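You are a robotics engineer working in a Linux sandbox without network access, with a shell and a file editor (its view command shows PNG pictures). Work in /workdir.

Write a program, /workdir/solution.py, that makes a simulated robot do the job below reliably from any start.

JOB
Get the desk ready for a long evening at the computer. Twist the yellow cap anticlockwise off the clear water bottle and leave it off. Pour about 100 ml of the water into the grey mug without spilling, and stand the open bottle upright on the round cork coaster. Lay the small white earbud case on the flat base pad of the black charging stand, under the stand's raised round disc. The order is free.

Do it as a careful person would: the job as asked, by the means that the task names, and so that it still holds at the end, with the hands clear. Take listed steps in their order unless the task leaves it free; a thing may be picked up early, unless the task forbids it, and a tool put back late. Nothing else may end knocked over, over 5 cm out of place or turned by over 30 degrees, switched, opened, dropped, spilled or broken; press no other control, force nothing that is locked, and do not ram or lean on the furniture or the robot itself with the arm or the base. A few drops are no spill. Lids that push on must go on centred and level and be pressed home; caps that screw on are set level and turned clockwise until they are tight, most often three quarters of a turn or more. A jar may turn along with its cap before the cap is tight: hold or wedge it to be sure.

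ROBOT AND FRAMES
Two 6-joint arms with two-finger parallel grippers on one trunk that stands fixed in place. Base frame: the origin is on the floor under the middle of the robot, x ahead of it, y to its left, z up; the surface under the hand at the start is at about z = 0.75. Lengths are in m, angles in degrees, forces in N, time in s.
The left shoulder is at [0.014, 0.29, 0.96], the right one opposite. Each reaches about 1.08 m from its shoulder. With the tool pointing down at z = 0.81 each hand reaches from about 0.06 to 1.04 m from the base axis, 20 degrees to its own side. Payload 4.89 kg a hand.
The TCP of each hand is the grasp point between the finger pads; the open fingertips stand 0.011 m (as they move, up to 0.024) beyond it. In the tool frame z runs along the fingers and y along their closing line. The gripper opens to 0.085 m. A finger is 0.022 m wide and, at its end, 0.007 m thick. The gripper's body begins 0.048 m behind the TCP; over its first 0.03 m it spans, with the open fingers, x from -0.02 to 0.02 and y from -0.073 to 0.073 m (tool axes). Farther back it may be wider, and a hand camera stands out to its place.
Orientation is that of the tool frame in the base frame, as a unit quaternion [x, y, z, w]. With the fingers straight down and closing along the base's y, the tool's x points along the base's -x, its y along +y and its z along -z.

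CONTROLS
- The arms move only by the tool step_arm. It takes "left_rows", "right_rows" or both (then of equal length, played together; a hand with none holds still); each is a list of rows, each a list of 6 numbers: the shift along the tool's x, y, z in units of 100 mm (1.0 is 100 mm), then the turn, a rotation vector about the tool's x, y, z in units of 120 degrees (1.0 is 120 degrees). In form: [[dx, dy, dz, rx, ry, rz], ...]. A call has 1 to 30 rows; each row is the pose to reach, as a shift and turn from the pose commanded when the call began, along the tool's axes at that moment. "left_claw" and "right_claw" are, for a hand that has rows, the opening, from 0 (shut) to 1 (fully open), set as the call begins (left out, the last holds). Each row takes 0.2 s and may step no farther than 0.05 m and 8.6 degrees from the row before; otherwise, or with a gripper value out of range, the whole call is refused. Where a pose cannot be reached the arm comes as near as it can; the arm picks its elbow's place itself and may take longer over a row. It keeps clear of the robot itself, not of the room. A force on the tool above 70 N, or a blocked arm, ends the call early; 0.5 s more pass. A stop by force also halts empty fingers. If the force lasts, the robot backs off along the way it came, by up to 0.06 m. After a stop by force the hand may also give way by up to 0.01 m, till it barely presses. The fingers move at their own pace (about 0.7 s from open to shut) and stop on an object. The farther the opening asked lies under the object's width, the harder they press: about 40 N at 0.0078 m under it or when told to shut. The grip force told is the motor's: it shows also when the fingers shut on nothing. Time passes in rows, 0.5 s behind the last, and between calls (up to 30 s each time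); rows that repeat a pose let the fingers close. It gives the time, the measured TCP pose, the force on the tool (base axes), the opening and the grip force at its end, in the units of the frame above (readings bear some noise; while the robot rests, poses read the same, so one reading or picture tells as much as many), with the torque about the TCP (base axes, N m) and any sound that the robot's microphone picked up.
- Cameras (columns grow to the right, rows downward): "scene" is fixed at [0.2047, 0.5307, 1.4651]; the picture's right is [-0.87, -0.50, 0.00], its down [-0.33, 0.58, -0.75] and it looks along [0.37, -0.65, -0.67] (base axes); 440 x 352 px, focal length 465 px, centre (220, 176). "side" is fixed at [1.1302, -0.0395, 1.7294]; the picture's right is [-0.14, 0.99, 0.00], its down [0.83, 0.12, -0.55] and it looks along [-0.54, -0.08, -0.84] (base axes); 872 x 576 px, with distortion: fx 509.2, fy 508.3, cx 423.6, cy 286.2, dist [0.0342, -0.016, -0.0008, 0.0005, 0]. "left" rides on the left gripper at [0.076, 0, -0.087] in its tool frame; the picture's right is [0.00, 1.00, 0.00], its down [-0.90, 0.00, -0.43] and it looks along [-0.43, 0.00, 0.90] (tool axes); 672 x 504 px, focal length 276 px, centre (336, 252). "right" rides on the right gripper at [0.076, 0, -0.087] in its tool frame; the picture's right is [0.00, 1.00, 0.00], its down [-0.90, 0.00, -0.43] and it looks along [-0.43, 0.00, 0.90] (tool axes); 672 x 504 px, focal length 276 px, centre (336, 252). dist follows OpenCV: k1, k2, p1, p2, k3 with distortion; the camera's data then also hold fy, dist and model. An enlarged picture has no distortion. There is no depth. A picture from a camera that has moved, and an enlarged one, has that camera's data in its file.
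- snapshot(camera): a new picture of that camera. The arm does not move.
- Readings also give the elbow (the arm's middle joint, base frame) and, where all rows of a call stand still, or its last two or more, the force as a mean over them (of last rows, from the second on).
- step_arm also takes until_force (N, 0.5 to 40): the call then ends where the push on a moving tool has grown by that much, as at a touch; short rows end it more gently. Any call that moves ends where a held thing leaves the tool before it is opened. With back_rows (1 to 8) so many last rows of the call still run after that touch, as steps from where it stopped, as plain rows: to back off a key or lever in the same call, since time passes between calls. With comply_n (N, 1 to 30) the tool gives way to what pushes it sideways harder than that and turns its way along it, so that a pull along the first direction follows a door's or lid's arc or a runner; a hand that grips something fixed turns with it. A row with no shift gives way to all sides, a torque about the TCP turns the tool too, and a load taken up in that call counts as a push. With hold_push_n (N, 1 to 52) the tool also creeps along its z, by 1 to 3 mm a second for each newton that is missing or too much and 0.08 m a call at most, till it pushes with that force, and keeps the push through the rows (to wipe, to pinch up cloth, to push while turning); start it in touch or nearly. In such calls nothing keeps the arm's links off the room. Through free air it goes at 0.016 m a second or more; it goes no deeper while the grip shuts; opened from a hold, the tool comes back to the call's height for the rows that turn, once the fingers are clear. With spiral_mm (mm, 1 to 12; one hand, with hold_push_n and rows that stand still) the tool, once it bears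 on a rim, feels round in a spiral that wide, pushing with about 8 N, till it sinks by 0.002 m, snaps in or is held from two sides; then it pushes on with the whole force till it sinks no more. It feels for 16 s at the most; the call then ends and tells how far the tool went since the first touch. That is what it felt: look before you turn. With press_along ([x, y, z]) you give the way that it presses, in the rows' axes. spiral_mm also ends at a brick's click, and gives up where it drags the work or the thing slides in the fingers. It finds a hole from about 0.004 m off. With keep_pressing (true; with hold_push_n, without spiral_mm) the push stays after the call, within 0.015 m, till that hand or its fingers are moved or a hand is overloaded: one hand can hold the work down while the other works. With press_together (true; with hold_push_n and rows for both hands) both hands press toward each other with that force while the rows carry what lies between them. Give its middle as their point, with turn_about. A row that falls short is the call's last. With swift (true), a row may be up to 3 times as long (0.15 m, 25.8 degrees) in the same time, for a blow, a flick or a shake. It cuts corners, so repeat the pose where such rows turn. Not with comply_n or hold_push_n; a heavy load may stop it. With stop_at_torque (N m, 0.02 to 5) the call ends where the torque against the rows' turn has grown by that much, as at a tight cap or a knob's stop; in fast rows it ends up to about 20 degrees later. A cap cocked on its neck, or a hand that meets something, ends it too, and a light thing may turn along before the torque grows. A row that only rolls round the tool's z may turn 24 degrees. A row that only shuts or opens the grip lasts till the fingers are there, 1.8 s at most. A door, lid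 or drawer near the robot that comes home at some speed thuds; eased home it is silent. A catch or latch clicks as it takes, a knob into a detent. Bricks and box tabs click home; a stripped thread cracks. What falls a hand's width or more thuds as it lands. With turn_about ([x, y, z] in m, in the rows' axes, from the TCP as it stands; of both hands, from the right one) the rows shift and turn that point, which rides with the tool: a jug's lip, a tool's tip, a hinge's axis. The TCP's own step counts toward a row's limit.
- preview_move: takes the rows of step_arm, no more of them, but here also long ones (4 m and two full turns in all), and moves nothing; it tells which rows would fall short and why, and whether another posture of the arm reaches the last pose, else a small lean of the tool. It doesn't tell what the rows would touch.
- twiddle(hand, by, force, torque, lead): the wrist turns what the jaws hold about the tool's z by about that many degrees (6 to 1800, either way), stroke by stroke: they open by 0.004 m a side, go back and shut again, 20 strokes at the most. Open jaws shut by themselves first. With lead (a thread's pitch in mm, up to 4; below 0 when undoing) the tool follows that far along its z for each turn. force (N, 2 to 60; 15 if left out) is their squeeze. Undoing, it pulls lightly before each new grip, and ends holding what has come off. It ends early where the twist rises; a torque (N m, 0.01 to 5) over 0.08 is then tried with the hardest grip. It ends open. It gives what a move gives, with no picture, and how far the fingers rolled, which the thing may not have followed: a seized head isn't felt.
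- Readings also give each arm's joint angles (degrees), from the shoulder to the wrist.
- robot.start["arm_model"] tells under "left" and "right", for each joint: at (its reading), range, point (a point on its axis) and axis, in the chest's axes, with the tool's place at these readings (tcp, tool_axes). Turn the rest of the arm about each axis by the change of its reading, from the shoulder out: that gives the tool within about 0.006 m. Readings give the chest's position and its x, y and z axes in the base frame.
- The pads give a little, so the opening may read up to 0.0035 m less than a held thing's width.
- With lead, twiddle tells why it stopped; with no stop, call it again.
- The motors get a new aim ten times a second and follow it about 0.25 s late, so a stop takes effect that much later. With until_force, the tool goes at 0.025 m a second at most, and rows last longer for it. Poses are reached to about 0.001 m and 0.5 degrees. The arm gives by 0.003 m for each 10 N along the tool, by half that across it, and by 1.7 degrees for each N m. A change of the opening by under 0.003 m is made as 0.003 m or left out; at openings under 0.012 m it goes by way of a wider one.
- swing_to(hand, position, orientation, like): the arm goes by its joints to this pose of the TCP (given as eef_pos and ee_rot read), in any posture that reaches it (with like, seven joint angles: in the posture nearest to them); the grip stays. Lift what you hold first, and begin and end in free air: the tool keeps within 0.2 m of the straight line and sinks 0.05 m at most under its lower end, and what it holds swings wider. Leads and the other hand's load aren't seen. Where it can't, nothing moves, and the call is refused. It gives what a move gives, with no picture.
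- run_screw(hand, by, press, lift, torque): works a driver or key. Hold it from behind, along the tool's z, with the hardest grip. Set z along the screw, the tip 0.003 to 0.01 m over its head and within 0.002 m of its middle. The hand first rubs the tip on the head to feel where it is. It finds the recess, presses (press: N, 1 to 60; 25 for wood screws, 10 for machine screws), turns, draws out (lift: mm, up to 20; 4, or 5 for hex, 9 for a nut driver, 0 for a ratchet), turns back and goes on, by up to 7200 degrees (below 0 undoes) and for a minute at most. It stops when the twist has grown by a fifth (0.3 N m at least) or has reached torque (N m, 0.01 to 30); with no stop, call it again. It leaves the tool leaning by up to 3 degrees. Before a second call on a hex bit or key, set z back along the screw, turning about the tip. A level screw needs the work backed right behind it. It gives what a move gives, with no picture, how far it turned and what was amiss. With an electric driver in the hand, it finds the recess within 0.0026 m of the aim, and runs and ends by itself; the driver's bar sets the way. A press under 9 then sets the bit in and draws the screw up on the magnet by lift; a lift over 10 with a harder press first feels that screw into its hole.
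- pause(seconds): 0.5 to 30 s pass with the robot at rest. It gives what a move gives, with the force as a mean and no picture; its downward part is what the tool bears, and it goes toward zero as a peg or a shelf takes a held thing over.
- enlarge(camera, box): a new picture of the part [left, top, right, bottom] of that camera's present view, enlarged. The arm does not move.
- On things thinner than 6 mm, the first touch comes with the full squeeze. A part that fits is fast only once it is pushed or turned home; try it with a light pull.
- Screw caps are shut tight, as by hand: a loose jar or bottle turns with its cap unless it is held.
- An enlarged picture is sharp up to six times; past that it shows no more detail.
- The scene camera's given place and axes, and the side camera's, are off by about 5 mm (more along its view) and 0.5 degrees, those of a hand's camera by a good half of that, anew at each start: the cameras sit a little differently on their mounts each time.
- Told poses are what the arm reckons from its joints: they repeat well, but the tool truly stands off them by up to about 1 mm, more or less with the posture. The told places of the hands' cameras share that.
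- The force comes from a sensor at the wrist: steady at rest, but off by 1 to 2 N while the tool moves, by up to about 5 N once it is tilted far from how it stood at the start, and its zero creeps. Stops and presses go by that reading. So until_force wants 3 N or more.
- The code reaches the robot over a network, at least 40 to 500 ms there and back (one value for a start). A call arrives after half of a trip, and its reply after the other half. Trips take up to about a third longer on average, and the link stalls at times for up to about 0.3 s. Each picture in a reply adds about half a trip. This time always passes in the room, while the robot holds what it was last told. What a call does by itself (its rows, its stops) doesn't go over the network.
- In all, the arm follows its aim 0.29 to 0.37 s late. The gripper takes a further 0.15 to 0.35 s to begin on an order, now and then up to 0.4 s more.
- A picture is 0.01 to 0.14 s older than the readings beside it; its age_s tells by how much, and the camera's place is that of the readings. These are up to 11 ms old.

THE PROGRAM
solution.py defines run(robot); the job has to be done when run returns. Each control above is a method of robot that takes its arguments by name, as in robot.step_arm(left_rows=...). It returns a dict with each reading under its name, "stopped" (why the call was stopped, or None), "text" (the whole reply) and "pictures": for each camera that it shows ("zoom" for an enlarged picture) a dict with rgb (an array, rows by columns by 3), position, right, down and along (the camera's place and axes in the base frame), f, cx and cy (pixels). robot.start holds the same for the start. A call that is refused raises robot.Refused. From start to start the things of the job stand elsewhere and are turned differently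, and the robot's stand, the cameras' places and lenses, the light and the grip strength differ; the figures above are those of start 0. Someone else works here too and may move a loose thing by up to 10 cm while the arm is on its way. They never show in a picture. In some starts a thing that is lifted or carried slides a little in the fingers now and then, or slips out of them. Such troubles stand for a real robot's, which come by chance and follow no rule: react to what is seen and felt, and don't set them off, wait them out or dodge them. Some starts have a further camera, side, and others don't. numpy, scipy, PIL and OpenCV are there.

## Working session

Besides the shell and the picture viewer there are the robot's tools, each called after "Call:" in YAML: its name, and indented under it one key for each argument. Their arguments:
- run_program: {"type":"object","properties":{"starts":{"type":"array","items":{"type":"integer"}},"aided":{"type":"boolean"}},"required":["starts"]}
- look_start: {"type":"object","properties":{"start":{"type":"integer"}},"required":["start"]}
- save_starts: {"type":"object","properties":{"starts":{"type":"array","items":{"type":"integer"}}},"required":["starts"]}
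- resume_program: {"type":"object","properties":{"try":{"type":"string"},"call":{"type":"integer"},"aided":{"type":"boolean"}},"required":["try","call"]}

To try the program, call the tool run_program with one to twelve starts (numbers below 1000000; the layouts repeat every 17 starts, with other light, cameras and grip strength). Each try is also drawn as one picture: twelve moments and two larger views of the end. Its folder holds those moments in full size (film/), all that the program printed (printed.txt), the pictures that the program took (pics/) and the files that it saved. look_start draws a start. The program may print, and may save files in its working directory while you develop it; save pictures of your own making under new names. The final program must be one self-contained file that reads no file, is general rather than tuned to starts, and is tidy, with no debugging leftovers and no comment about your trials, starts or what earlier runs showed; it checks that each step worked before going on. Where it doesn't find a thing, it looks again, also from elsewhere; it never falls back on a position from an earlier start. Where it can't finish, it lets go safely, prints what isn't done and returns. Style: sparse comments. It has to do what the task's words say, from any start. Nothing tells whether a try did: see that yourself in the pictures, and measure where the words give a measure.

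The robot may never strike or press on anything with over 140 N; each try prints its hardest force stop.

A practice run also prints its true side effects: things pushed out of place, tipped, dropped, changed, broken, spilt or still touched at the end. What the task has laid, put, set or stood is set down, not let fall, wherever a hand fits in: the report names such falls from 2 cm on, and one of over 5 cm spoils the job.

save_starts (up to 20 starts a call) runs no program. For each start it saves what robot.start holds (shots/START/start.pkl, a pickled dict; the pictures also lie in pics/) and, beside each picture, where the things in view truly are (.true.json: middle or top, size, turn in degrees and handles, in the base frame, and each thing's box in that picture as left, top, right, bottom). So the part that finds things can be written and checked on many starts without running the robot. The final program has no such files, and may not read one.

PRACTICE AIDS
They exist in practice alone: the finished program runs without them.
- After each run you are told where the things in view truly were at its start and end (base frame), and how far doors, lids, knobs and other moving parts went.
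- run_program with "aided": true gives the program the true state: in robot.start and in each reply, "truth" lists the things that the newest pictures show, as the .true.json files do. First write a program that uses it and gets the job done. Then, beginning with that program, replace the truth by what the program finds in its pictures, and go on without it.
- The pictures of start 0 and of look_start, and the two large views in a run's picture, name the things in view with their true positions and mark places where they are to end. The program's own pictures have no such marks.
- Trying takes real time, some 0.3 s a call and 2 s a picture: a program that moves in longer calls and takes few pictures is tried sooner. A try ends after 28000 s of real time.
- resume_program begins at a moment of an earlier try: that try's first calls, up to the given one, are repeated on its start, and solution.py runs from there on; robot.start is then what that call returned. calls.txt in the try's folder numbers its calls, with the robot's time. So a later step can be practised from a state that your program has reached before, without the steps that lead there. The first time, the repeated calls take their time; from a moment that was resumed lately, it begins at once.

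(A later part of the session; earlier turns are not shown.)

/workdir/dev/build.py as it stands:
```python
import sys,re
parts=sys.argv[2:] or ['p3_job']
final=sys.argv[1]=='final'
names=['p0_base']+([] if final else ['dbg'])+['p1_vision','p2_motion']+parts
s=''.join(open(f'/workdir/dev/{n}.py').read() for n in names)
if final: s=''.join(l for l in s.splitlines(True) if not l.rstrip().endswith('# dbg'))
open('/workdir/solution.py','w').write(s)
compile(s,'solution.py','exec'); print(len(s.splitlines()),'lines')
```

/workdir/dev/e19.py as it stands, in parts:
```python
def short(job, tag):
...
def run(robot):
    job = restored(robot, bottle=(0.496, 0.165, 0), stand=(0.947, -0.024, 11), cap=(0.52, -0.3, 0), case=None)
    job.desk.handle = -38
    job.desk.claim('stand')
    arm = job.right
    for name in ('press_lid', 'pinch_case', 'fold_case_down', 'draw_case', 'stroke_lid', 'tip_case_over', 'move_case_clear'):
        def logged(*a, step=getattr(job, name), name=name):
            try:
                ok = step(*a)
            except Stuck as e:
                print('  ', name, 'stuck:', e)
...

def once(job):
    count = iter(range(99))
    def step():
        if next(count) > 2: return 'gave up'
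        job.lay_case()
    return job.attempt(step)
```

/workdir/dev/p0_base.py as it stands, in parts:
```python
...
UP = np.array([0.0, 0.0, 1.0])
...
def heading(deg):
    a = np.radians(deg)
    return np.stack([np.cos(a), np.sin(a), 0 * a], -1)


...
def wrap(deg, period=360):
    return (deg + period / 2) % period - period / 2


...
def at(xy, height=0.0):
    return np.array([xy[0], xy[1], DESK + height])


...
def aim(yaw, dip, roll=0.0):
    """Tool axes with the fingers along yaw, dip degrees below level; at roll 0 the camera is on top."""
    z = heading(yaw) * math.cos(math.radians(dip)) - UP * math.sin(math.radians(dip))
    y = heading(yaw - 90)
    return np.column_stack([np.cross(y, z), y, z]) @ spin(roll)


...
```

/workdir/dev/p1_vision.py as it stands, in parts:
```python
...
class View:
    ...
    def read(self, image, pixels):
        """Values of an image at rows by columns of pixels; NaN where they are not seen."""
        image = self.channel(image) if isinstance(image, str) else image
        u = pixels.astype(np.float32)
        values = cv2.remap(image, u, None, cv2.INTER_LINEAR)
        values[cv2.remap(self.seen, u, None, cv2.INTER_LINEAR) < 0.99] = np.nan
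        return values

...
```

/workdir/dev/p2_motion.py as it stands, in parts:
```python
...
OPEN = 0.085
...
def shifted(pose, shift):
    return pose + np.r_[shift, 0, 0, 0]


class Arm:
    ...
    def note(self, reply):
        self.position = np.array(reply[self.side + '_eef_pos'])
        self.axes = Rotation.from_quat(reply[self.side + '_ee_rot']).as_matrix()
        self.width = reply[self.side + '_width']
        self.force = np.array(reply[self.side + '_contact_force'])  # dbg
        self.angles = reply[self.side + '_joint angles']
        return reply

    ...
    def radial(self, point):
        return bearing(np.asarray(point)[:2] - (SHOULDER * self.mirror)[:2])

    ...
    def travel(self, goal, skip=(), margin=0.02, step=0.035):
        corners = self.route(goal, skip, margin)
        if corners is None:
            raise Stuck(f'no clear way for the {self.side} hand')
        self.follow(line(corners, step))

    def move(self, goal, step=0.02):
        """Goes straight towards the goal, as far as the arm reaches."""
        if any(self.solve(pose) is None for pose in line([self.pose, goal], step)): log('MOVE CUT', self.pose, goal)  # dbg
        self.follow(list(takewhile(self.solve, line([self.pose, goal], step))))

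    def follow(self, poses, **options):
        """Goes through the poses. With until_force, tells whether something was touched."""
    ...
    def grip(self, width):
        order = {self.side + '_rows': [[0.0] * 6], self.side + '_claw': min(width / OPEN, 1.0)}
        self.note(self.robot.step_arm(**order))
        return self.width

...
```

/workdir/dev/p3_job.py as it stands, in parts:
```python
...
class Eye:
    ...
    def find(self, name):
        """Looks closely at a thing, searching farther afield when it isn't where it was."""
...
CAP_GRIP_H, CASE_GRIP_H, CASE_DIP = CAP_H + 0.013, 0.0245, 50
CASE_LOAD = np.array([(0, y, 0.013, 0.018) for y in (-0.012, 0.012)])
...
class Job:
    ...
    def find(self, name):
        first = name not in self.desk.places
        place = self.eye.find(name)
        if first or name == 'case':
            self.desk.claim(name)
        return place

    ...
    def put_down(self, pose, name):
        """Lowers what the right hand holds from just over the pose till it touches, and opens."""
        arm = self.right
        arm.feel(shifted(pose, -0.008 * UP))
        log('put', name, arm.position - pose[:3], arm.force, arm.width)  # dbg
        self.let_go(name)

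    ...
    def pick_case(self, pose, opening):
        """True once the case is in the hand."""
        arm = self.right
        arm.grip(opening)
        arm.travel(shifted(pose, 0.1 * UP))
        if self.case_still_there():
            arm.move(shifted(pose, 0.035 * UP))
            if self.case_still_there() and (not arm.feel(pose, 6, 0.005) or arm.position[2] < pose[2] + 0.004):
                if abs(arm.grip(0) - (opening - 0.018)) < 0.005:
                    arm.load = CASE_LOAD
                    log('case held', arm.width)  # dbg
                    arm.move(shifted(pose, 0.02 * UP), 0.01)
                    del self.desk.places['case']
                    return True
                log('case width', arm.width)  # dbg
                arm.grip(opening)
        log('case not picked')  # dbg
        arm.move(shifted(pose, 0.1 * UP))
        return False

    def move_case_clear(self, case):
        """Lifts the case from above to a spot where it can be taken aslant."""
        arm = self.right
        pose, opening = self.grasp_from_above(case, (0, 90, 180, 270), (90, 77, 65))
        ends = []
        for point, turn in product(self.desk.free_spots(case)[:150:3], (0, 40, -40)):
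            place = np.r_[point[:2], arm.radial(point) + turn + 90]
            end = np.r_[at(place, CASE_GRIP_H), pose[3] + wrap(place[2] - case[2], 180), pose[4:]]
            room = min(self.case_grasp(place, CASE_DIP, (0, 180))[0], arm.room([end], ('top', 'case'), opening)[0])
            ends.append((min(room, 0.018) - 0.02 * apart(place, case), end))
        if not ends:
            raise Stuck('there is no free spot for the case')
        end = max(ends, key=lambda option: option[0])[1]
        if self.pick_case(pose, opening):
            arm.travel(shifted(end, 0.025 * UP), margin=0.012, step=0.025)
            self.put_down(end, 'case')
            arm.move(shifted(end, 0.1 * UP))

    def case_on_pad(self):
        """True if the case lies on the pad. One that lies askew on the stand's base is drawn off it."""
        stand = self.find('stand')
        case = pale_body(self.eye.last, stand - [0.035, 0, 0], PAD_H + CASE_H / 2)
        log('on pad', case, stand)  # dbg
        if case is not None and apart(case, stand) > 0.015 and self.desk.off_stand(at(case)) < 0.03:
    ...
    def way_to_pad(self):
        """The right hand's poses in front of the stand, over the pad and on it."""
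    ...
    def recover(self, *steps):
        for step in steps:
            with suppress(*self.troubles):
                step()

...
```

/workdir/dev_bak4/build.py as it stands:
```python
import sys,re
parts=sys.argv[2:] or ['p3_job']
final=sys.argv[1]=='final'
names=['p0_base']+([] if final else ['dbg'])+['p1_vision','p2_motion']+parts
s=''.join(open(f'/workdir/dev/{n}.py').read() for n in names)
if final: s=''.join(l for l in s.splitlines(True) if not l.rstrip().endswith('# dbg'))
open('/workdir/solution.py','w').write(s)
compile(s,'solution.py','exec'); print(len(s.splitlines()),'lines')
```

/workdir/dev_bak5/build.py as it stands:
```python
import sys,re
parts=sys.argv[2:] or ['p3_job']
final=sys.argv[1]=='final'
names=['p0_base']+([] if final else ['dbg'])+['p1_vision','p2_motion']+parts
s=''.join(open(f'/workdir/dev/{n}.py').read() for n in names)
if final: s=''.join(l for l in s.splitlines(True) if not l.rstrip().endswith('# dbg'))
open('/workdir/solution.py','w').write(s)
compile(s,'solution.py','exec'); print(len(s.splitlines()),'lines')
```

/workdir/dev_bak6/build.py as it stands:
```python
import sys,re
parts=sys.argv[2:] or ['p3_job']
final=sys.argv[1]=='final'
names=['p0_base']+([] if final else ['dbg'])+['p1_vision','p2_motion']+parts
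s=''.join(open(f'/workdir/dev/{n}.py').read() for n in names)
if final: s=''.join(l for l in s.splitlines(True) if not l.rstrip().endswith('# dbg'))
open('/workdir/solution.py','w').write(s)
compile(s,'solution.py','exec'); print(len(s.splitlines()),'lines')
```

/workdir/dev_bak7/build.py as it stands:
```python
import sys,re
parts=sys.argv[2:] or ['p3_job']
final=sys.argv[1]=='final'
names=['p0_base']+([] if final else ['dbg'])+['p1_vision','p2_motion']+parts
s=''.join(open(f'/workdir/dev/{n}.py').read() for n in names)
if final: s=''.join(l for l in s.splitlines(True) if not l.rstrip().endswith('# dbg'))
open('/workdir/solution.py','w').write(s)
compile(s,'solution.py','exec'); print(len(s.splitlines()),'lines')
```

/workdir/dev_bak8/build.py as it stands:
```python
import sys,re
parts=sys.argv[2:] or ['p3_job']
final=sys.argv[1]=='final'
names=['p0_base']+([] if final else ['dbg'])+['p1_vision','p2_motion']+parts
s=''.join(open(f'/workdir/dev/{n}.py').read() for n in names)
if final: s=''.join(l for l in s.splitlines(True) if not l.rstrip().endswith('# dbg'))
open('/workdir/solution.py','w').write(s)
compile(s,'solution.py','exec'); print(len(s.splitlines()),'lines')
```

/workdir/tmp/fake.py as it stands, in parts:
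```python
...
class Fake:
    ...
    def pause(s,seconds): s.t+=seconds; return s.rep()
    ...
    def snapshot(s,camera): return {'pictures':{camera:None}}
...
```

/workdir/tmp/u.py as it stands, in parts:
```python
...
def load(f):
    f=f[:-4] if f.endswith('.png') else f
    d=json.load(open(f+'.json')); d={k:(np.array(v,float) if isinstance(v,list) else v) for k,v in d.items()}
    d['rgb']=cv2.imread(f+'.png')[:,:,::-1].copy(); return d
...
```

View /workdir/runs/060_start160/film.png

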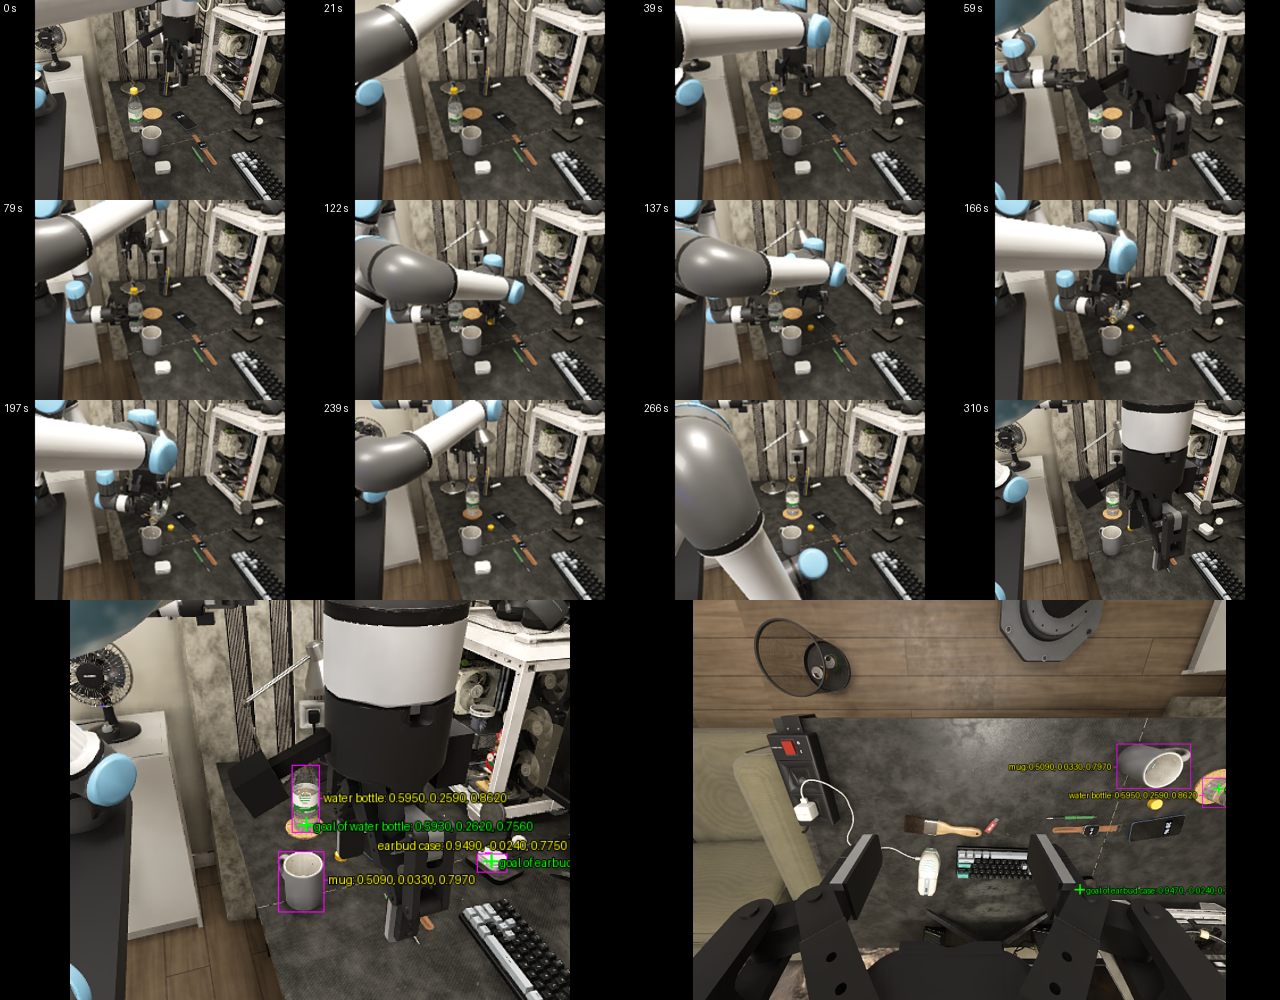

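```bash
cd /workdir && cp dev/st.py tmp/st139.py && python3 tmp/mkstate.py 060_start160; sed -n 95,129p runs/060_start161/calls.txt | cut -c1-150 | tr '\n' ';'; cat dev/dbg.py
```

```text
{'bottle': [0.48400000000000015, 0.1540000000000008, 0.0], 'mug': [0.5180000000000002, 0.01600000000000068, 0.0], 'coaster': [0.5930000000000003, 0.2580000000000009, 0.0], 'case': [0.5260000000000002, -0.09999999999999942, -15.0]}
95 238.9 s step_arm;96 239.3 s enlarge;97 242.4 s step_arm;98 242.9 s enlarge;99 245.6 s step_arm;100 246.0 s enlarge;101 248.9 s step_arm;102 249.4 s enlarge;103 251.3 s step_arm;104 256.4 s step_arm;105 256.8 s enlarge;106 259.1 s step_arm;107 259.6 s enlarge;108 262.4 s step_arm;109 264.8 s step_arm;110 266.4 s step_arm;111 271.0 s step_arm;112 271.4 s enlarge;113 276.6 s step_arm;114 279.1 s step_arm;115 280.8 s step_arm;116 282.2 s step_arm;117 283.9 s step_arm;118 285.5 s step_arm;119 288.3 s step_arm;120 290.6 s step_arm;121 293.5 s step_arm;122 293.9 s enlarge;123 297.4 s step_arm;124 297.9 s enlarge;125 301.8 s step_arm;126 302.2 s enlarge;127 304.4 s pause;128 309.7 s step_arm;129 311.3 s step_arm;

np.set_printoptions(precision=4, suppress=True, linewidth=200)
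LOG = open('log.txt', 'a')
def log(*a):
    print(*[round(x, 4) if isinstance(x, float) else x for x in a], file=LOG, flush=True)
```

```bash
cd /workdir && sed -e "s/job = restored(robot, .*/job = restored(robot, bottle=(0.595, 0.259, 0), stand=(0.947, -0.024, 11), cap=(0.64, 0.11, 0), case=None)/" -e "s/job.desk.handle = -38/job.desk.handle = 116/" dev/e19.py > dev/e20.py && cp dev/e20.py dev/e20a.py && echo "DROPS = [(-0.065, 0, 0.057, 0), (-0.068, 0.01, 0.06, 0), (-0.062, -0.01, 0.06, 5), (-0.07, 0, 0.065, 0)]" >> dev/e20a.py && python3 dev/build.py dev p3_job st e20a
```

```text
1734 lines
```

Call:
resume_program:
  try: "060_start160"
  call: 111
  aided: true

```text
start 160: the program ran to its end; ended at 1148 s after 431 calls; force stops 0; side effects: none; picture: runs/061_start160/film.png
truly, at the start (base frame, m): water bottle middle [0.487, 0.171, 0.856], turned 1.0 degrees; mug middle [0.509, 0.033, 0.797], turned 116.0 degrees; coaster top [0.593, 0.262, 0.756], turned -87.0 degrees; earbud case middle [0.525, -0.1, 0.758], turned -11.0 degrees; charging stand base pad top [0.947, -0.024, 0.767], turned -79.0 degrees; lid middle [0.487, 0.171, 0.96], turned 1.0 degrees; desk lamp middle [0.646, 0.542, 0.955], turned 85.0 degrees; yellow pencil middle [0.742, 0.448, 0.828], turned -86.0 degrees; blue pencil middle [0.729, 0.449, 0.819], turned -86.0 degrees; earbud case lid middle [0.525, -0.1, 0.771], turned to -0.0 degrees (shut 0.0, open 105.0); pen pot middle [0.728, 0.435, 0.799], turned -90.0 degrees; coaster middle [0.593, 0.262, 0.753], turned -87.0 degrees; desk lamp plug middle [0.735, 0.626, 0.9], turned -11.0 degrees
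truly, at the end (base frame, m): water bottle middle [0.595, 0.259, 0.862], turned -20.0 degrees; mug middle [0.509, 0.033, 0.797], turned 116.0 degrees; coaster top [0.593, 0.262, 0.756], turned -87.0 degrees; earbud case middle [0.949, -0.025, 0.775], turned -78.0 degrees; charging stand base pad top [0.947, -0.024, 0.767], turned -79.0 degrees; phone charging disc middle [0.947, 0.005, 0.881], turned to -0.0 degrees (shut 0.0, open 73.0); control key middle [0.809, -0.148, 0.776], slid to -0.0 (shut 0.0, open 0.004); shift key middle [0.827, -0.158, 0.776], slid to -0.0 (shut 0.0, open 0.004); system key middle [0.808, -0.172, 0.776], slid to -0.0 (shut 0.0, open 0.004); caps lock key middle [0.847, -0.154, 0.777], slid to -0.0 (shut 0.0, open 0.004); tab key middle [0.866, -0.153, 0.778], slid to -0.0 (shut 0.0, open 0.004); alt key middle [0.807, -0.195, 0.776], slid to -0.0 (shut 0.0, open 0.004); letter z key middle [0.826, -0.189, 0.776], slid to -0.0 (shut 0.0, open 0.004); letter a key middle [0.845, -0.18, 0.777], slid to -0.0 (shut 0.0, open 0.004); escape key middle [0.885, -0.149, 0.779], slid to -0.0 (shut 0.0, open 0.004); letter q key middle [0.865, -0.176, 0.778], slid to -0.0 (shut 0.0, open 0.004)
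truly, parts that move: earbud case lid turns from 0 (shut) to 105 (open) degrees: -0 at the start, -0 to 52.8 on the way, -0 at the end; alt key slides from 0 (shut) to 4 (open) mm: -0 at the start, -0 to -0 on the way, -0 at the end; space bar slides from 0 (shut) to 4 (open) mm: -0 at the start, -0 to -0 on the way, -0 at the end; monitor turns from -4 (shut) to 20 (open) degrees: -0 at the start, -0 to -0 on the way, -0 at the end; system key slides from 0 (shut) to 4 (open) mm: -0 at the start, -0 to -0 on the way, -0 at the end; letter c key slides from 0 (shut) to 4 (open) mm: -0 at the start, -0 to -0 on the way, -0 at the end; letter x key slides from 0 (shut) to 4 (open) mm: -0 at the start, -0 to -0 on the way, -0 at the end; letter v key slides from 0 (shut) to 4 (open) mm: -0 at the start, -0 to -0 on the way, -0 at the end
drop 0 -0.065 0 0.057 0
   landed tilt 25 [0.896, -0.036, 0.767] -77.0 lid -0.0
   press_lid False tilt 25 [0.896, -0.036, 0.767] -77.0 lid -0.0
   draw_case None tilt 25 [0.895, -0.037, 0.766] -78.0 lid -0.0
   pinch_case stuck: there is no room for the fingers round the case
   press_lid False tilt 24 [0.895, -0.037, 0.766] -78.0 lid -0.0
   stroke_lid None tilt 24 [0.895, -0.037, 0.766] -78.0 lid -0.0
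   press_lid False tilt 24 [0.895, -0.037, 0.766] -78.0 lid -0.0
   press_lid False tilt 24 [0.895, -0.037, 0.766] -78.0 lid -0.0
   press_lid False tilt 24 [0.895, -0.037, 0.766] -79.0 lid -0.0
   draw_case None tilt 0 [0.89, -0.039, 0.758] -79.0 lid -0.0
   pinch_case stuck: there is no room for the fingers round the case
   press_lid True tilt 0 [0.89, -0.039, 0.758] -79.0 lid -0.0
   end None 272s tilt 0 [0.95, -0.025, 0.775] -79.0 lid []
drop 1 -0.068 0.01 0.06 0
   landed tilt 21 [0.89, -0.027, 0.766] -91.0 lid -0.0
   press_lid False tilt 21 [0.89, -0.027, 0.766] -91.0 lid 0.0
   draw_case None tilt 0 [0.847, -0.051, 0.758] -96.0 lid -0.0
   pinch_case stuck: there is no room for the fingers round the case
   press_lid True tilt 0 [0.847, -0.051, 0.758] -96.0 lid -0.0
   fold_case_down stuck: the right hand stopped: stopped in row 11 (right hand): the held thing left the tool; the commanded pose is now the measured one
   draw_case None tilt 90 [0.684, -0.225, 0.772] -68.0 lid -0.0
   pinch_case stuck: there is no room for the fingers round the case
   press_lid False tilt 90 [0.684, -0.225, 0.772] -68.0 lid 0.4
   tip_case_over None tilt 0 [0.622, -0.22, 0.758] -73.0 lid -0.0
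   end None 276s tilt 0 [0.949, -0.026, 0.775] -79.0 lid []
drop 2 -0.062 -0.01 0.06 5
   landed tilt 0 [0.883, -0.045, 0.758] -82.0 lid -0.0
   press_lid True tilt 0 [0.883, -0.045, 0.758] -82.0 lid -0.0
   end None 117s tilt 0 [0.949, -0.025, 0.775] -78.0 lid []
drop 3 -0.07 0 0.065 0
   landed tilt 0 [0.886, -0.039, 0.758] -78.0 lid -0.0
   press_lid True tilt 0 [0.886, -0.039, 0.758] -78.0 lid -0.0
   end None 117s tilt 0 [0.949, -0.025, 0.775] -78.0 lid []
```

```bash
cd /workdir && python3 - <<'E'
import json,glob
for f in glob.glob('shots/7/pics/*.true.json')[:4]:
    d=json.load(open(f)); d=d['things'] if isinstance(d,dict) else d
    for t in d:
        if 'earbud' in t['name']: print(f,t)
E
grep -n "def pale_body" -A22 dev/p1_vision.py; grep -n "trouble\|stopped\|case held\|open case\|pressed" runs/061_start160/log.txt | cut -c1-220 | sed -n 1,80p
```

```text
shots/7/pics/000_side.true.json {'name': 'earbud case', 'centre': [0.525, -0.1, 0.758], 'size': [0.058, 0.044, 0.016], 'yaw': -11.0, 'tilt': 0, 'foot_top_z': [0.75, 0.766], 'box': [330, 387, 359, 401]}
shots/7/pics/000_side.true.json {'name': 'earbud case lid', 'centre': [0.525, -0.1, 0.771], 'handles': [[0.521, -0.121, 0.771]], 'moves': 'turns', 'axis': [-0.98, 0.2, 0.0], 'pivot': [0.529, -0.078, 0.766], 'now': -0.0, 'shut_open': [0.0, 105.0], 'box': [329, 374, 359, 396]}
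shots/7/pics/000_scene.true.json {'name': 'earbud case', 'centre': [0.525, -0.1, 0.758], 'size': [0.058, 0.044, 0.016], 'yaw': -11.0, 'tilt': 0, 'foot_top_z': [0.75, 0.766], 'box': [154, 266, 180, 279]}
shots/7/pics/000_scene.true.json {'name': 'earbud case lid', 'centre': [0.525, -0.1, 0.771], 'handles': [[0.521, -0.121, 0.771]], 'moves': 'turns', 'axis': [-0.98, 0.2, 0.0], 'pivot': [0.529, -0.078, 0.766], 'now': -0.0, 'shut_open': [0.0, 105.0], 'box': [153, 253, 179, 275]}
shots/7/pics/000_right.true.json {'name': 'earbud case', 'centre': [0.525, -0.1, 0.758], 'size': [0.058, 0.044, 0.016], 'yaw': -11.0, 'tilt': 0, 'foot_top_z': [0.75, 0.766], 'box': [325, 189, 352, 209]}
shots/7/pics/000_right.true.json {'name': 'earbud case lid', 'centre': [0.525, -0.1, 0.771], 'handles': [[0.521, -0.121, 0.771]], 'moves': 'turns', 'axis': [-0.98, 0.2, 0.0], 'pivot': [0.529, -0.078, 0.766], 'now': -0.0, 'shut_open': [0.0, 105.0], 'box': [325, 191, 353, 225]}
shots/7/pics/000_left.true.json {'name': 'earbud case', 'centre': [0.525, -0.1, 0.758], 'size': [0.058, 0.044, 0.016], 'yaw': -11.0, 'tilt': 0, 'foot_top_z': [0.75, 0.766], 'box': [85, 147, 115, 187]}
shots/7/pics/000_left.true.json {'name': 'earbud case lid', 'centre': [0.525, -0.1, 0.771], 'handles': [[0.521, -0.121, 0.771]], 'moves': 'turns', 'axis': [-0.98, 0.2, 0.0], 'pivot': [0.529, -0.078, 0.766], 'now': -0.0, 'shut_open': [0.0, 105.0], 'box': [77, 148, 112, 189]}
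298:def pale_body(view, near, height, least=0.9, gap=1):
299-    """The middle of the nearest pale body of about the case's size, or None.
300-
301-    least is its smallest area, as a share of the case's top; dark gaps under gap millimetres are bridged."""
302-    points = grid(near[0] - 0.095, near[0] + 0.095, near[1] - 0.09, near[1] + 0.09, 0.001, height)
303-    light = view.sample('light', points)
304-    pale = (np.nan_to_num(light) > np.nanpercentile(light, [50, 98]).mean()).astype(np.uint8)
305-    for step, size in ((cv2.MORPH_CLOSE, gap), (cv2.MORPH_OPEN, 13)):
306-        pale = cv2.morphologyEx(pale, step, np.ones((size, size), np.uint8))
307-    count, labels = cv2.connectedComponents(pale)
308-    for body in sorted((labels == k for k in range(1, count)), key=lambda body: apart(points[body].mean(0), near)):
309-        if least < body.sum() * 1e-6 / (CASE_L * CASE_W) < 2 and np.median(light[body]) > np.nanmedian(light) + 0.5:
310-            return points[body].mean(0)
311-    return None
312-
313-
314-def cap_is_on(view, bottle):
315-    top = at(bottle, CAP_TOP - 0.002) + [circle(r, 12)[0] for r in (0.002, 0.004, 0.006)]
316-    log('cap top', np.nanmedian(view.sample('yellow', top)))  # dbg
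317-    return np.nanmedian(view.sample('yellow', top)) > 0.5
318-
319-
320-def ring_in_hand(view, position, axes):
4:open case [  0.8935  -0.0346 -76.6359] [  0.8935  -0.0346 -76.6359] [  0.8533  -0.0424 101.    ]
5:stopped right stopped in row 15 (right hand): the force on the tool changed by as much as was asked; the commanded pose now lies on the row's line, as far along as the tool got [  0.8925  -0.0357   0.8106  24.8135  62.
6:pressed [-0.001  -0.0011  0.0606] [-1.4  1.8  1.9]
10:stopped right stopped in row 13 (right hand): the force on the tool changed by as much as was asked; the commanded pose now lies on the row's line, as far along as the tool got [  0.8928  -0.0353   0.8105  24.8135  62
11:stopped right stopped in row 3 (right hand): the force on the tool changed by as much as was asked; the commanded pose now lies on the row's line, as far along as the tool got [  0.8926  -0.0354   0.8104  24.8135  62.
13:stopped right None [  0.8361  -0.0678   0.7758  24.8135  62.     180.    ] [  0.8363  -0.0679   0.8104  24.8135  62.     180.    ] [-0.1  1.7 -0.2] 0.0
17:open case [  0.8927  -0.0374 -77.6669] [  0.8927  -0.0374 -77.6669] [  0.8372  -0.0671 -76.6359]
18:stopped right stopped in row 15 (right hand): the force on the tool changed by as much as was asked; the commanded pose now lies on the row's line, as far along as the tool got [  0.891   -0.0375   0.8097  24.6787  62
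19:pressed [-0.0017 -0.0001  0.0597] [-1.1  1.6  2.2]
21:stopped right stopped in row 6 (right hand): the force on the tool changed by as much as was asked; the commanded pose now lies on the row's line, as far along as the tool got [  0.8981  -0.0366   0.813   24.6787  62.
24:open case [  0.8906  -0.0382 -78.7037] [  0.8906  -0.0382 -78.7037] [  0.8927  -0.0374 -77.6669]
25:stopped right stopped in row 15 (right hand): the force on the tool changed by as much as was asked; the commanded pose now lies on the row's line, as far along as the tool got [  0.8947  -0.0362   0.8115  24.6887  75
26:pressed [0.0041 0.002  0.0615] [-1.2  1.   1.6]
28:stopped right stopped in row 14 (right hand): the force on the tool changed by as much as was asked; the commanded pose now lies on the row's line, as far along as the tool got [  0.8945  -0.0361   0.8115  24.6887  75
29:pressed [0.0039 0.0021 0.0615] [-1.   0.4  2. ]
32:open case [  0.8943  -0.036  -79.3039] [  0.8943  -0.036  -79.3039] [  0.8906  -0.0382 -78.7037]
33:stopped right stopped in row 15 (right hand): the force on the tool changed by as much as was asked; the commanded pose now lies on the row's line, as far along as the tool got [  0.8933  -0.0365   0.8106  24.7136  62
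34:pressed [-0.001  -0.0005  0.0606] [-1.7  1.7  1.8]
38:stopped right stopped in row 13 (right hand): the force on the tool changed by as much as was asked; the commanded pose now lies on the row's line, as far along as the tool got [  0.8939  -0.0366   0.8113  24.7136  62
39:stopped right stopped in row 3 (right hand): the force on the tool changed by as much as was asked; the commanded pose now lies on the row's line, as far along as the tool got [  0.8936  -0.0366   0.8112  24.7136  62.
41:stopped right None [  0.8371  -0.0687   0.7781  24.7136  62.     180.    ] [  0.8373  -0.0691   0.8112  24.7136  62.     180.    ] [-0.1  1.7 -0.3] 0.0
45:open case [  0.8888  -0.0406 -79.6555] [  0.8888  -0.0406 -79.6555] [  0.838   -0.0685 -79.3039]
46:stopped right stopped in row 18 (right hand): the force on the tool changed by as much as was asked; the commanded pose now lies on the row's line, as far along as the tool got [  0.8927  -0.0385   0.8002  24.5942  75
47:pressed [0.0039 0.0021 0.0502] [0.1 1.7 1.7]
50:open case [  0.8894  -0.0391 -78.5962] [  0.8894  -0.0391 -78.5962] [  0.8888  -0.0406 -79.6555]
70:case held 0.058
71:stopped right stopped in row 16 (right hand): the force on the tool changed by as much as was asked; the commanded pose now lies on the row's line, as far along as the tool got [  0.84     0.0603   0.775   71.6075  77
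72:stopped right stopped in row 4 (right hand): the force on the tool changed by as much as was asked; the commanded pose now lies on the row's line, as far along as the tool got [  0.8403   0.0604   0.7749  71.6075  77.
78:case held 0.058
81:stopped right stopped in row 8 (right hand): the force on the tool changed by as much as was asked; the commanded pose now lies on the row's line, as far along as the tool got [  0.9461  -0.0251   0.7917  11.3969  50.
82:stopped right stopped in row 4 (right hand): the force on the tool changed by as much as was asked; the commanded pose now lies on the row's line, as far along as the tool got [  0.9459  -0.025    0.7917  11.3969  50.
91:open case [  0.8887  -0.0267 -93.5299] [  0.8887  -0.0267 -93.5299] [  0.8501  -0.0336 101.2483]
92:stopped right stopped in row 14 (right hand): the force on the tool changed by as much as was asked; the commanded pose now lies on the row's line, as far along as the tool got [  0.8933  -0.0248   0.8114  25.3877  75
93:pressed [0.0046 0.0019 0.0614] [-0.5  1.   1.5]
97:stopped right stopped in row 12 (right hand): the force on the tool changed by as much as was asked; the commanded pose now lies on the row's line, as far along as the tool got [  0.8924  -0.0243   0.8112  25.3877  75
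98:stopped right stopped in row 3 (right hand): the force on the tool changed by as much as was asked; the commanded pose now lies on the row's line, as far along as the tool got [  0.892   -0.0245   0.811   25.3877  75.
100:stopped right None [  0.8367  -0.0572   0.8003  25.3877  75.     180.    ] [  0.8357  -0.057    0.811   25.3877  75.     180.    ] [1.3 2.1 2.8] 0.0
104:open case [  0.8468  -0.0512 -96.236 ] [  0.8468  -0.0512 -96.236 ] [  0.8324  -0.0592 -93.5299]
105:stopped right stopped in row 18 (right hand): the force on the tool changed by as much as was asked; the commanded pose now lies on the row's line, as far along as the tool got [  0.8473  -0.0517   0.7983  25.1133  9
106:pressed [ 0.0005 -0.0005  0.0483] [ 1.2 -0.2  1.4]
109:open case [ 0.8445 -0.0513 82.9368] [ 0.8445 -0.0513 82.9368] [  0.8468  -0.0512 -96.236 ]
117:case held 0.044
118:stopped right stopped in row 15 (right hand): the force on the tool changed by as much as was asked; the commanded pose now lies on the row's line, as far along as the tool got [  0.6207  -0.1002   0.7749 119.7449  9
119:stopped right stopped in row 3 (right hand): the force on the tool changed by as much as was asked; the commanded pose now lies on the row's line, as far along as the tool got [  0.6207  -0.1002   0.7749 119.7449  90
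123:case held 0.058
126:trouble the case slid in the fingers
127:stopped right stopped in row 11 (right hand): the held thing left the tool; the commanded pose is now the measured one [  0.7196  -0.2199   0.8348  16.8584  50.     180.    ] [  0.72    -0.22     0.8345  16.8584  50.
130:open case None [ 0.7384 -0.2123  0.776 ] [  0.7196  -0.2197 106.8584]
133:stopped right stopped in row 10 (right hand): the force on the tool changed by as much as was asked; the commanded pose now lies on the row's line, as far along as the tool got [  0.7386  -0.2121   0.8176  17.0193  9
134:stopped right stopped in row 3 (right hand): the force on the tool changed by as much as was asked; the commanded pose now lies on the row's line, as far along as the tool got [  0.7388  -0.2121   0.8176  17.0193  90
140:open case [  0.6794  -0.2289 -68.0731] [  0.6794  -0.2289 -68.0731] [  0.6756  -0.2292 106.8584]
141:stopped right stopped in row 11 (right hand): the force on the tool changed by as much as was asked; the commanded pose now lies on the row's line, as far along as the tool got [  0.6793  -0.2293   0.8175  17.1438  9
142:pressed [-0.0001 -0.0004  0.0675] [ 0.5 -0.1  1.4]
146:open case [  0.6812  -0.2264 -68.0759] [  0.6812  -0.2264 -68.0759] [  0.6794  -0.2289 -68.0731]
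156:case held 0.058
157:stopped right stopped in row 20 (right hand): the force on the tool changed by as much as was asked; the commanded pose now lies on the row's line, as far along as the tool got [  0.6197  -0.2201   0.7753  19.6538 13
158:stopped right stopped in row 3 (right hand): the force on the tool changed by as much as was asked; the commanded pose now lies on the row's line, as far along as the tool got [  0.6203  -0.2202   0.7753  19.6538 135
163:case held 0.058
166:stopped right stopped in row 8 (right hand): the force on the tool changed by as much as was asked; the commanded pose now lies on the row's line, as far along as the tool got [  0.9461  -0.0259   0.7912  11.295   50
167:stopped right stopped in row 4 (right hand): the force on the tool changed by as much as was asked; the commanded pose now lies on the row's line, as far along as the tool got [  0.9456  -0.0258   0.7912  11.295   50
176:open case [  0.8826  -0.0455 -82.239 ] [  0.8826  -0.0455 -82.239 ] [  0.8619  -0.0551 106.5136]
177:stopped right stopped in row 18 (right hand): the force on the tool changed by as much as was asked; the commanded pose now lies on the row's line, as far along as the tool got [  0.8867  -0.0434   0.8005  24.4778  7
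178:pressed [0.0041 0.0021 0.0505] [-0.3  0.4  1.1]
181:open case [  0.8828  -0.0454 -82.0681] [  0.8828  -0.0454 -82.0681] [  0.8826  -0.0455 -82.239 ]
190:case held 0.058
191:stopped right stopped in row 15 (right hand): the force on the tool changed by as much as was asked; the commanded pose now lies on the row's line, as far along as the tool got [  0.8401   0.0596   0.7746  71.6075  7
192:stopped right stopped in row 4 (right hand): the force on the tool changed by as much as was asked; the commanded pose now lies on the row's line, as far along as the tool got [  0.84     0.0597   0.7746  71.6075  77
196:case held 0.058
199:stopped right stopped in row 9 (right hand): the force on the tool changed by as much as was asked; the commanded pose now lies on the row's line, as far along as the tool got [  0.9448  -0.0253   0.7914  11.5987  50
200:stopped right stopped in row 4 (right hand): the force on the tool changed by as much as was asked; the commanded pose now lies on the row's line, as far along as the tool got [  0.9448  -0.0252   0.7914  11.5987  50
209:open case [  0.8854  -0.0396 -78.0827] [  0.8854  -0.0396 -78.0827] [  0.8501  -0.044  101.4117]
210:stopped right stopped in row 18 (right hand): the force on the tool changed by as much as was asked; the commanded pose now lies on the row's line, as far along as the tool got [  0.8901  -0.0386   0.8002  24.7415  7
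211:pressed [0.0047 0.001  0.0502] [0.1 0.2 1.2]
214:open case [  0.8853  -0.0397 -78.0426] [  0.8853  -0.0397 -78.0426] [  0.8854  -0.0396 -78.0827]
223:case held 0.058
224:stopped right stopped in row 15 (right hand): the force on the tool changed by as much as was asked; the commanded pose now lies on the row's line, as far along as the tool got [  0.6204  -0.14     0.7757  26.5651  7
225:stopped right stopped in row 3 (right hand): the force on the tool changed by as much as was asked; the commanded pose now lies on the row's line, as far along as the tool got [  0.6204  -0.14     0.7757  26.5651  77
229:case held 0.058
232:stopped right stopped in row 8 (right hand): the force on the tool changed by as much as was asked; the commanded pose now lies on the row's line, as far along as the tool got [  0.9456  -0.0255   0.7923  11.526   50
233:stopped right stopped in row 4 (right hand): the force on the tool changed by as much as was asked; the commanded pose now lies on the row's line, as far along as the tool got [  0.9455  -0.0255   0.7923  11.526   50
```

```bash
cd /workdir && python3 - <<'E'
s=open('dev/e20.py').read()
head=s[:s.index("    arm.load = CASE_LOAD\n    for k")]
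tail=s[s.index("\n\ndef once"):]
body='''    arm.load = CASE_LOAD
    for k, (x, y, turn, extra) in enumerate(OPENS):
        before, over, end = job.way_to_pad()
        try:
            if k:
                arm.grip(0.074); arm.travel(before); arm.move(over); arm.move(end, 0.005); arm.grip(0)
                arm.load = CASE_LOAD; job.desk.places.pop('case', None)
                arm.move(over, 0.005); arm.move(before)
            spot = np.r_[at((x, y), CASE_GRIP_H), arm.radial((x, y)) + turn, 50, 180]
            arm.travel(shifted(spot, 0.03 * UP), margin=0.012); job.put_down(spot, 'case'); arm.move(shifted(spot, 0.1 * UP))
            case = job.find('case')
            T = robot.snapshot(camera='right')['truth']; T = T['things'] if isinstance(T, dict) else T
            lid = [t for t in T if t['name'] == 'earbud case lid'][0]
            pivot = np.array(lid['pivot']); yaw = spot[3] + wrap(case[2] + 90 - spot[3], 180)
            far = (pivot - at(case)) @ heading(yaw) > 0
            dips = np.linspace(50, 135, 24) if far else np.linspace(135, 50, 24)
            p0 = at(case, 0.022) - aim(yaw, dips[0], 180) @ [0, 0, 0.02] + 0.005 * UP
            local = aim(yaw, dips[0], 180).T @ (p0 - pivot)
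            arc = [np.r_[pivot + aim(yaw, d, 180) @ local, yaw, d, 180] for d in dips]
            arm.grip(0.074); arm.travel(shifted(arc[0], 0.08 * UP)); arm.move(arc[0], 0.008); print('far', far, 'width', arm.grip(0))
            arm.follow(arc[1:]); arm.grip(OPEN); arm.move(shifted(arc[-1], 0.08 * UP))
            arm.grip(0); arm.position = at(case) + [*extra, 0]; arm.rest = lambda s: None; arm.load = CASE_LOAD
        except Stuck as e:
            print('natural:', str(e)[:90])
        print('open', k); short(job, 'landed')
        log('=== drop', k)
        t = robot.pause(seconds=0.5)['time_s']
        arm.note(robot.pause(seconds=0.5)); arm.__dict__.pop('rest', None)
        job.recover(job.free_right_hand)
        why = once(job)
        short(job, f"end {why} {robot.pause(seconds=0.5)['time_s'] - t:.0f}s")
        if why:
            break
'''
open('dev/e21.py','w').write(head+body+tail+"OPENS = [(0.56, -0.2, 0, (0, 0)), (0.56, -0.22, 0, (0.02, 0))]\n")
E
python3 dev/build.py dev p3_job st e21
```

```text
1741 lines
```

Call:
resume_program:
  try: "060_start160"
  call: 111
  aided: true

```text
start 160: the program ran to its end; ended at 659 s after 178 calls; force stops 0; side effects: none; picture: runs/062_start160/film.png
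truly, at the start (base frame, m): water bottle middle [0.487, 0.171, 0.856], turned 1.0 degrees; mug middle [0.509, 0.033, 0.797], turned 116.0 degrees; coaster top [0.593, 0.262, 0.756], turned -87.0 degrees; earbud case middle [0.525, -0.1, 0.758], turned -11.0 degrees; charging stand base pad top [0.947, -0.024, 0.767], turned -79.0 degrees; lid middle [0.487, 0.171, 0.96], turned 1.0 degrees; desk lamp middle [0.646, 0.542, 0.955], turned 85.0 degrees; yellow pencil middle [0.742, 0.448, 0.828], turned -86.0 degrees; blue pencil middle [0.729, 0.449, 0.819], turned -86.0 degrees; earbud case lid middle [0.525, -0.1, 0.771], turned to -0.0 degrees (shut 0.0, open 105.0); pen pot middle [0.728, 0.435, 0.799], turned -90.0 degrees; coaster middle [0.593, 0.262, 0.753], turned -87.0 degrees; desk lamp plug middle [0.735, 0.626, 0.9], turned -11.0 degrees
truly, at the end (base frame, m): water bottle middle [0.595, 0.259, 0.862], turned -20.0 degrees; mug middle [0.509, 0.033, 0.797], turned 116.0 degrees; coaster top [0.593, 0.262, 0.756], turned -87.0 degrees; earbud case middle [0.95, -0.025, 0.775], turned -79.0 degrees; charging stand base pad top [0.947, -0.024, 0.767], turned -79.0 degrees; phone charging disc middle [0.947, 0.005, 0.881], turned to -0.0 degrees (shut 0.0, open 73.0); control key middle [0.809, -0.148, 0.776], slid to -0.0 (shut 0.0, open 0.004); shift key middle [0.827, -0.158, 0.776], slid to -0.0 (shut 0.0, open 0.004); system key middle [0.808, -0.172, 0.776], slid to -0.0 (shut 0.0, open 0.004); caps lock key middle [0.847, -0.154, 0.777], slid to -0.0 (shut 0.0, open 0.004); tab key middle [0.866, -0.153, 0.778], slid to -0.0 (shut 0.0, open 0.004); alt key middle [0.807, -0.195, 0.776], slid to -0.0 (shut 0.0, open 0.004); letter z key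 middle [0.826, -0.189, 0.776], slid to -0.0 (shut 0.0, open 0.004); letter a key middle [0.845, -0.18, 0.777], slid to -0.0 (shut 0.0, open 0.004); escape key middle [0.885, -0.149, 0.779], slid to -0.0 (shut 0.0, open 0.004); letter q key middle [0.865, -0.176, 0.778], slid to -0.0 (shut 0.0, open 0.004)
truly, parts that move: earbud case lid turns from 0 (shut) to 105 (open) degrees: -0 at the start, -0 to 105 on the way, -0 at the end; phone charging disc turns from 0 (shut) to 73 (open) degrees: -0 at the start, -0 to -0 on the way, -0 at the end; escape key slides from 0 (shut) to 4 (open) mm: -0 at the start, -0 to -0 on the way, -0 at the end; tab key slides from 0 (shut) to 4 (open) mm: -0 at the start, -0 to -0 on the way, -0 at the end; caps lock key slides from 0 (shut) to 4 (open) mm: -0 at the start, -0 to -0 on the way, -0 at the end; control key slides from 0 (shut) to 4 (open) mm: -0 at the start, -0 to -0 on the way, -0 at the end; shift key slides from 0 (shut) to 4 (open) mm: -0 at the start, -0 to -0 on the way, -0 at the end; one key slides from 0 (shut) to 4 (open) mm: -0 at the start, -0 to -0 on the way, -0 at the end
far True width 0.058
open 0
   landed tilt 0 [0.564, -0.198, 0.758] -66.0 lid 81.0
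   pinch_case None tilt 0 [0.55, -0.204, 0.758] -66.0 lid 85.5
   stroke_lid None tilt 0 [0.55, -0.204, 0.758] -66.0 lid 7.3
   press_lid True tilt 0 [0.551, -0.204, 0.758] -66.0 lid -0.0
   end None 145s tilt 0 [0.95, -0.024, 0.775] -82.0 lid []
far True width 0.058
open 1
   landed tilt 0 [0.566, -0.218, 0.758] -67.0 lid 84.0
   press_lid False tilt 0 [0.566, -0.218, 0.758] -67.0 lid 85.1
   stroke_lid None tilt 0 [0.566, -0.218, 0.758] -67.0 lid 7.0
   press_lid True tilt 0 [0.566, -0.218, 0.758] -67.0 lid -0.0
   end None 138s tilt 0 [0.95, -0.025, 0.775] -79.0 lid []
```

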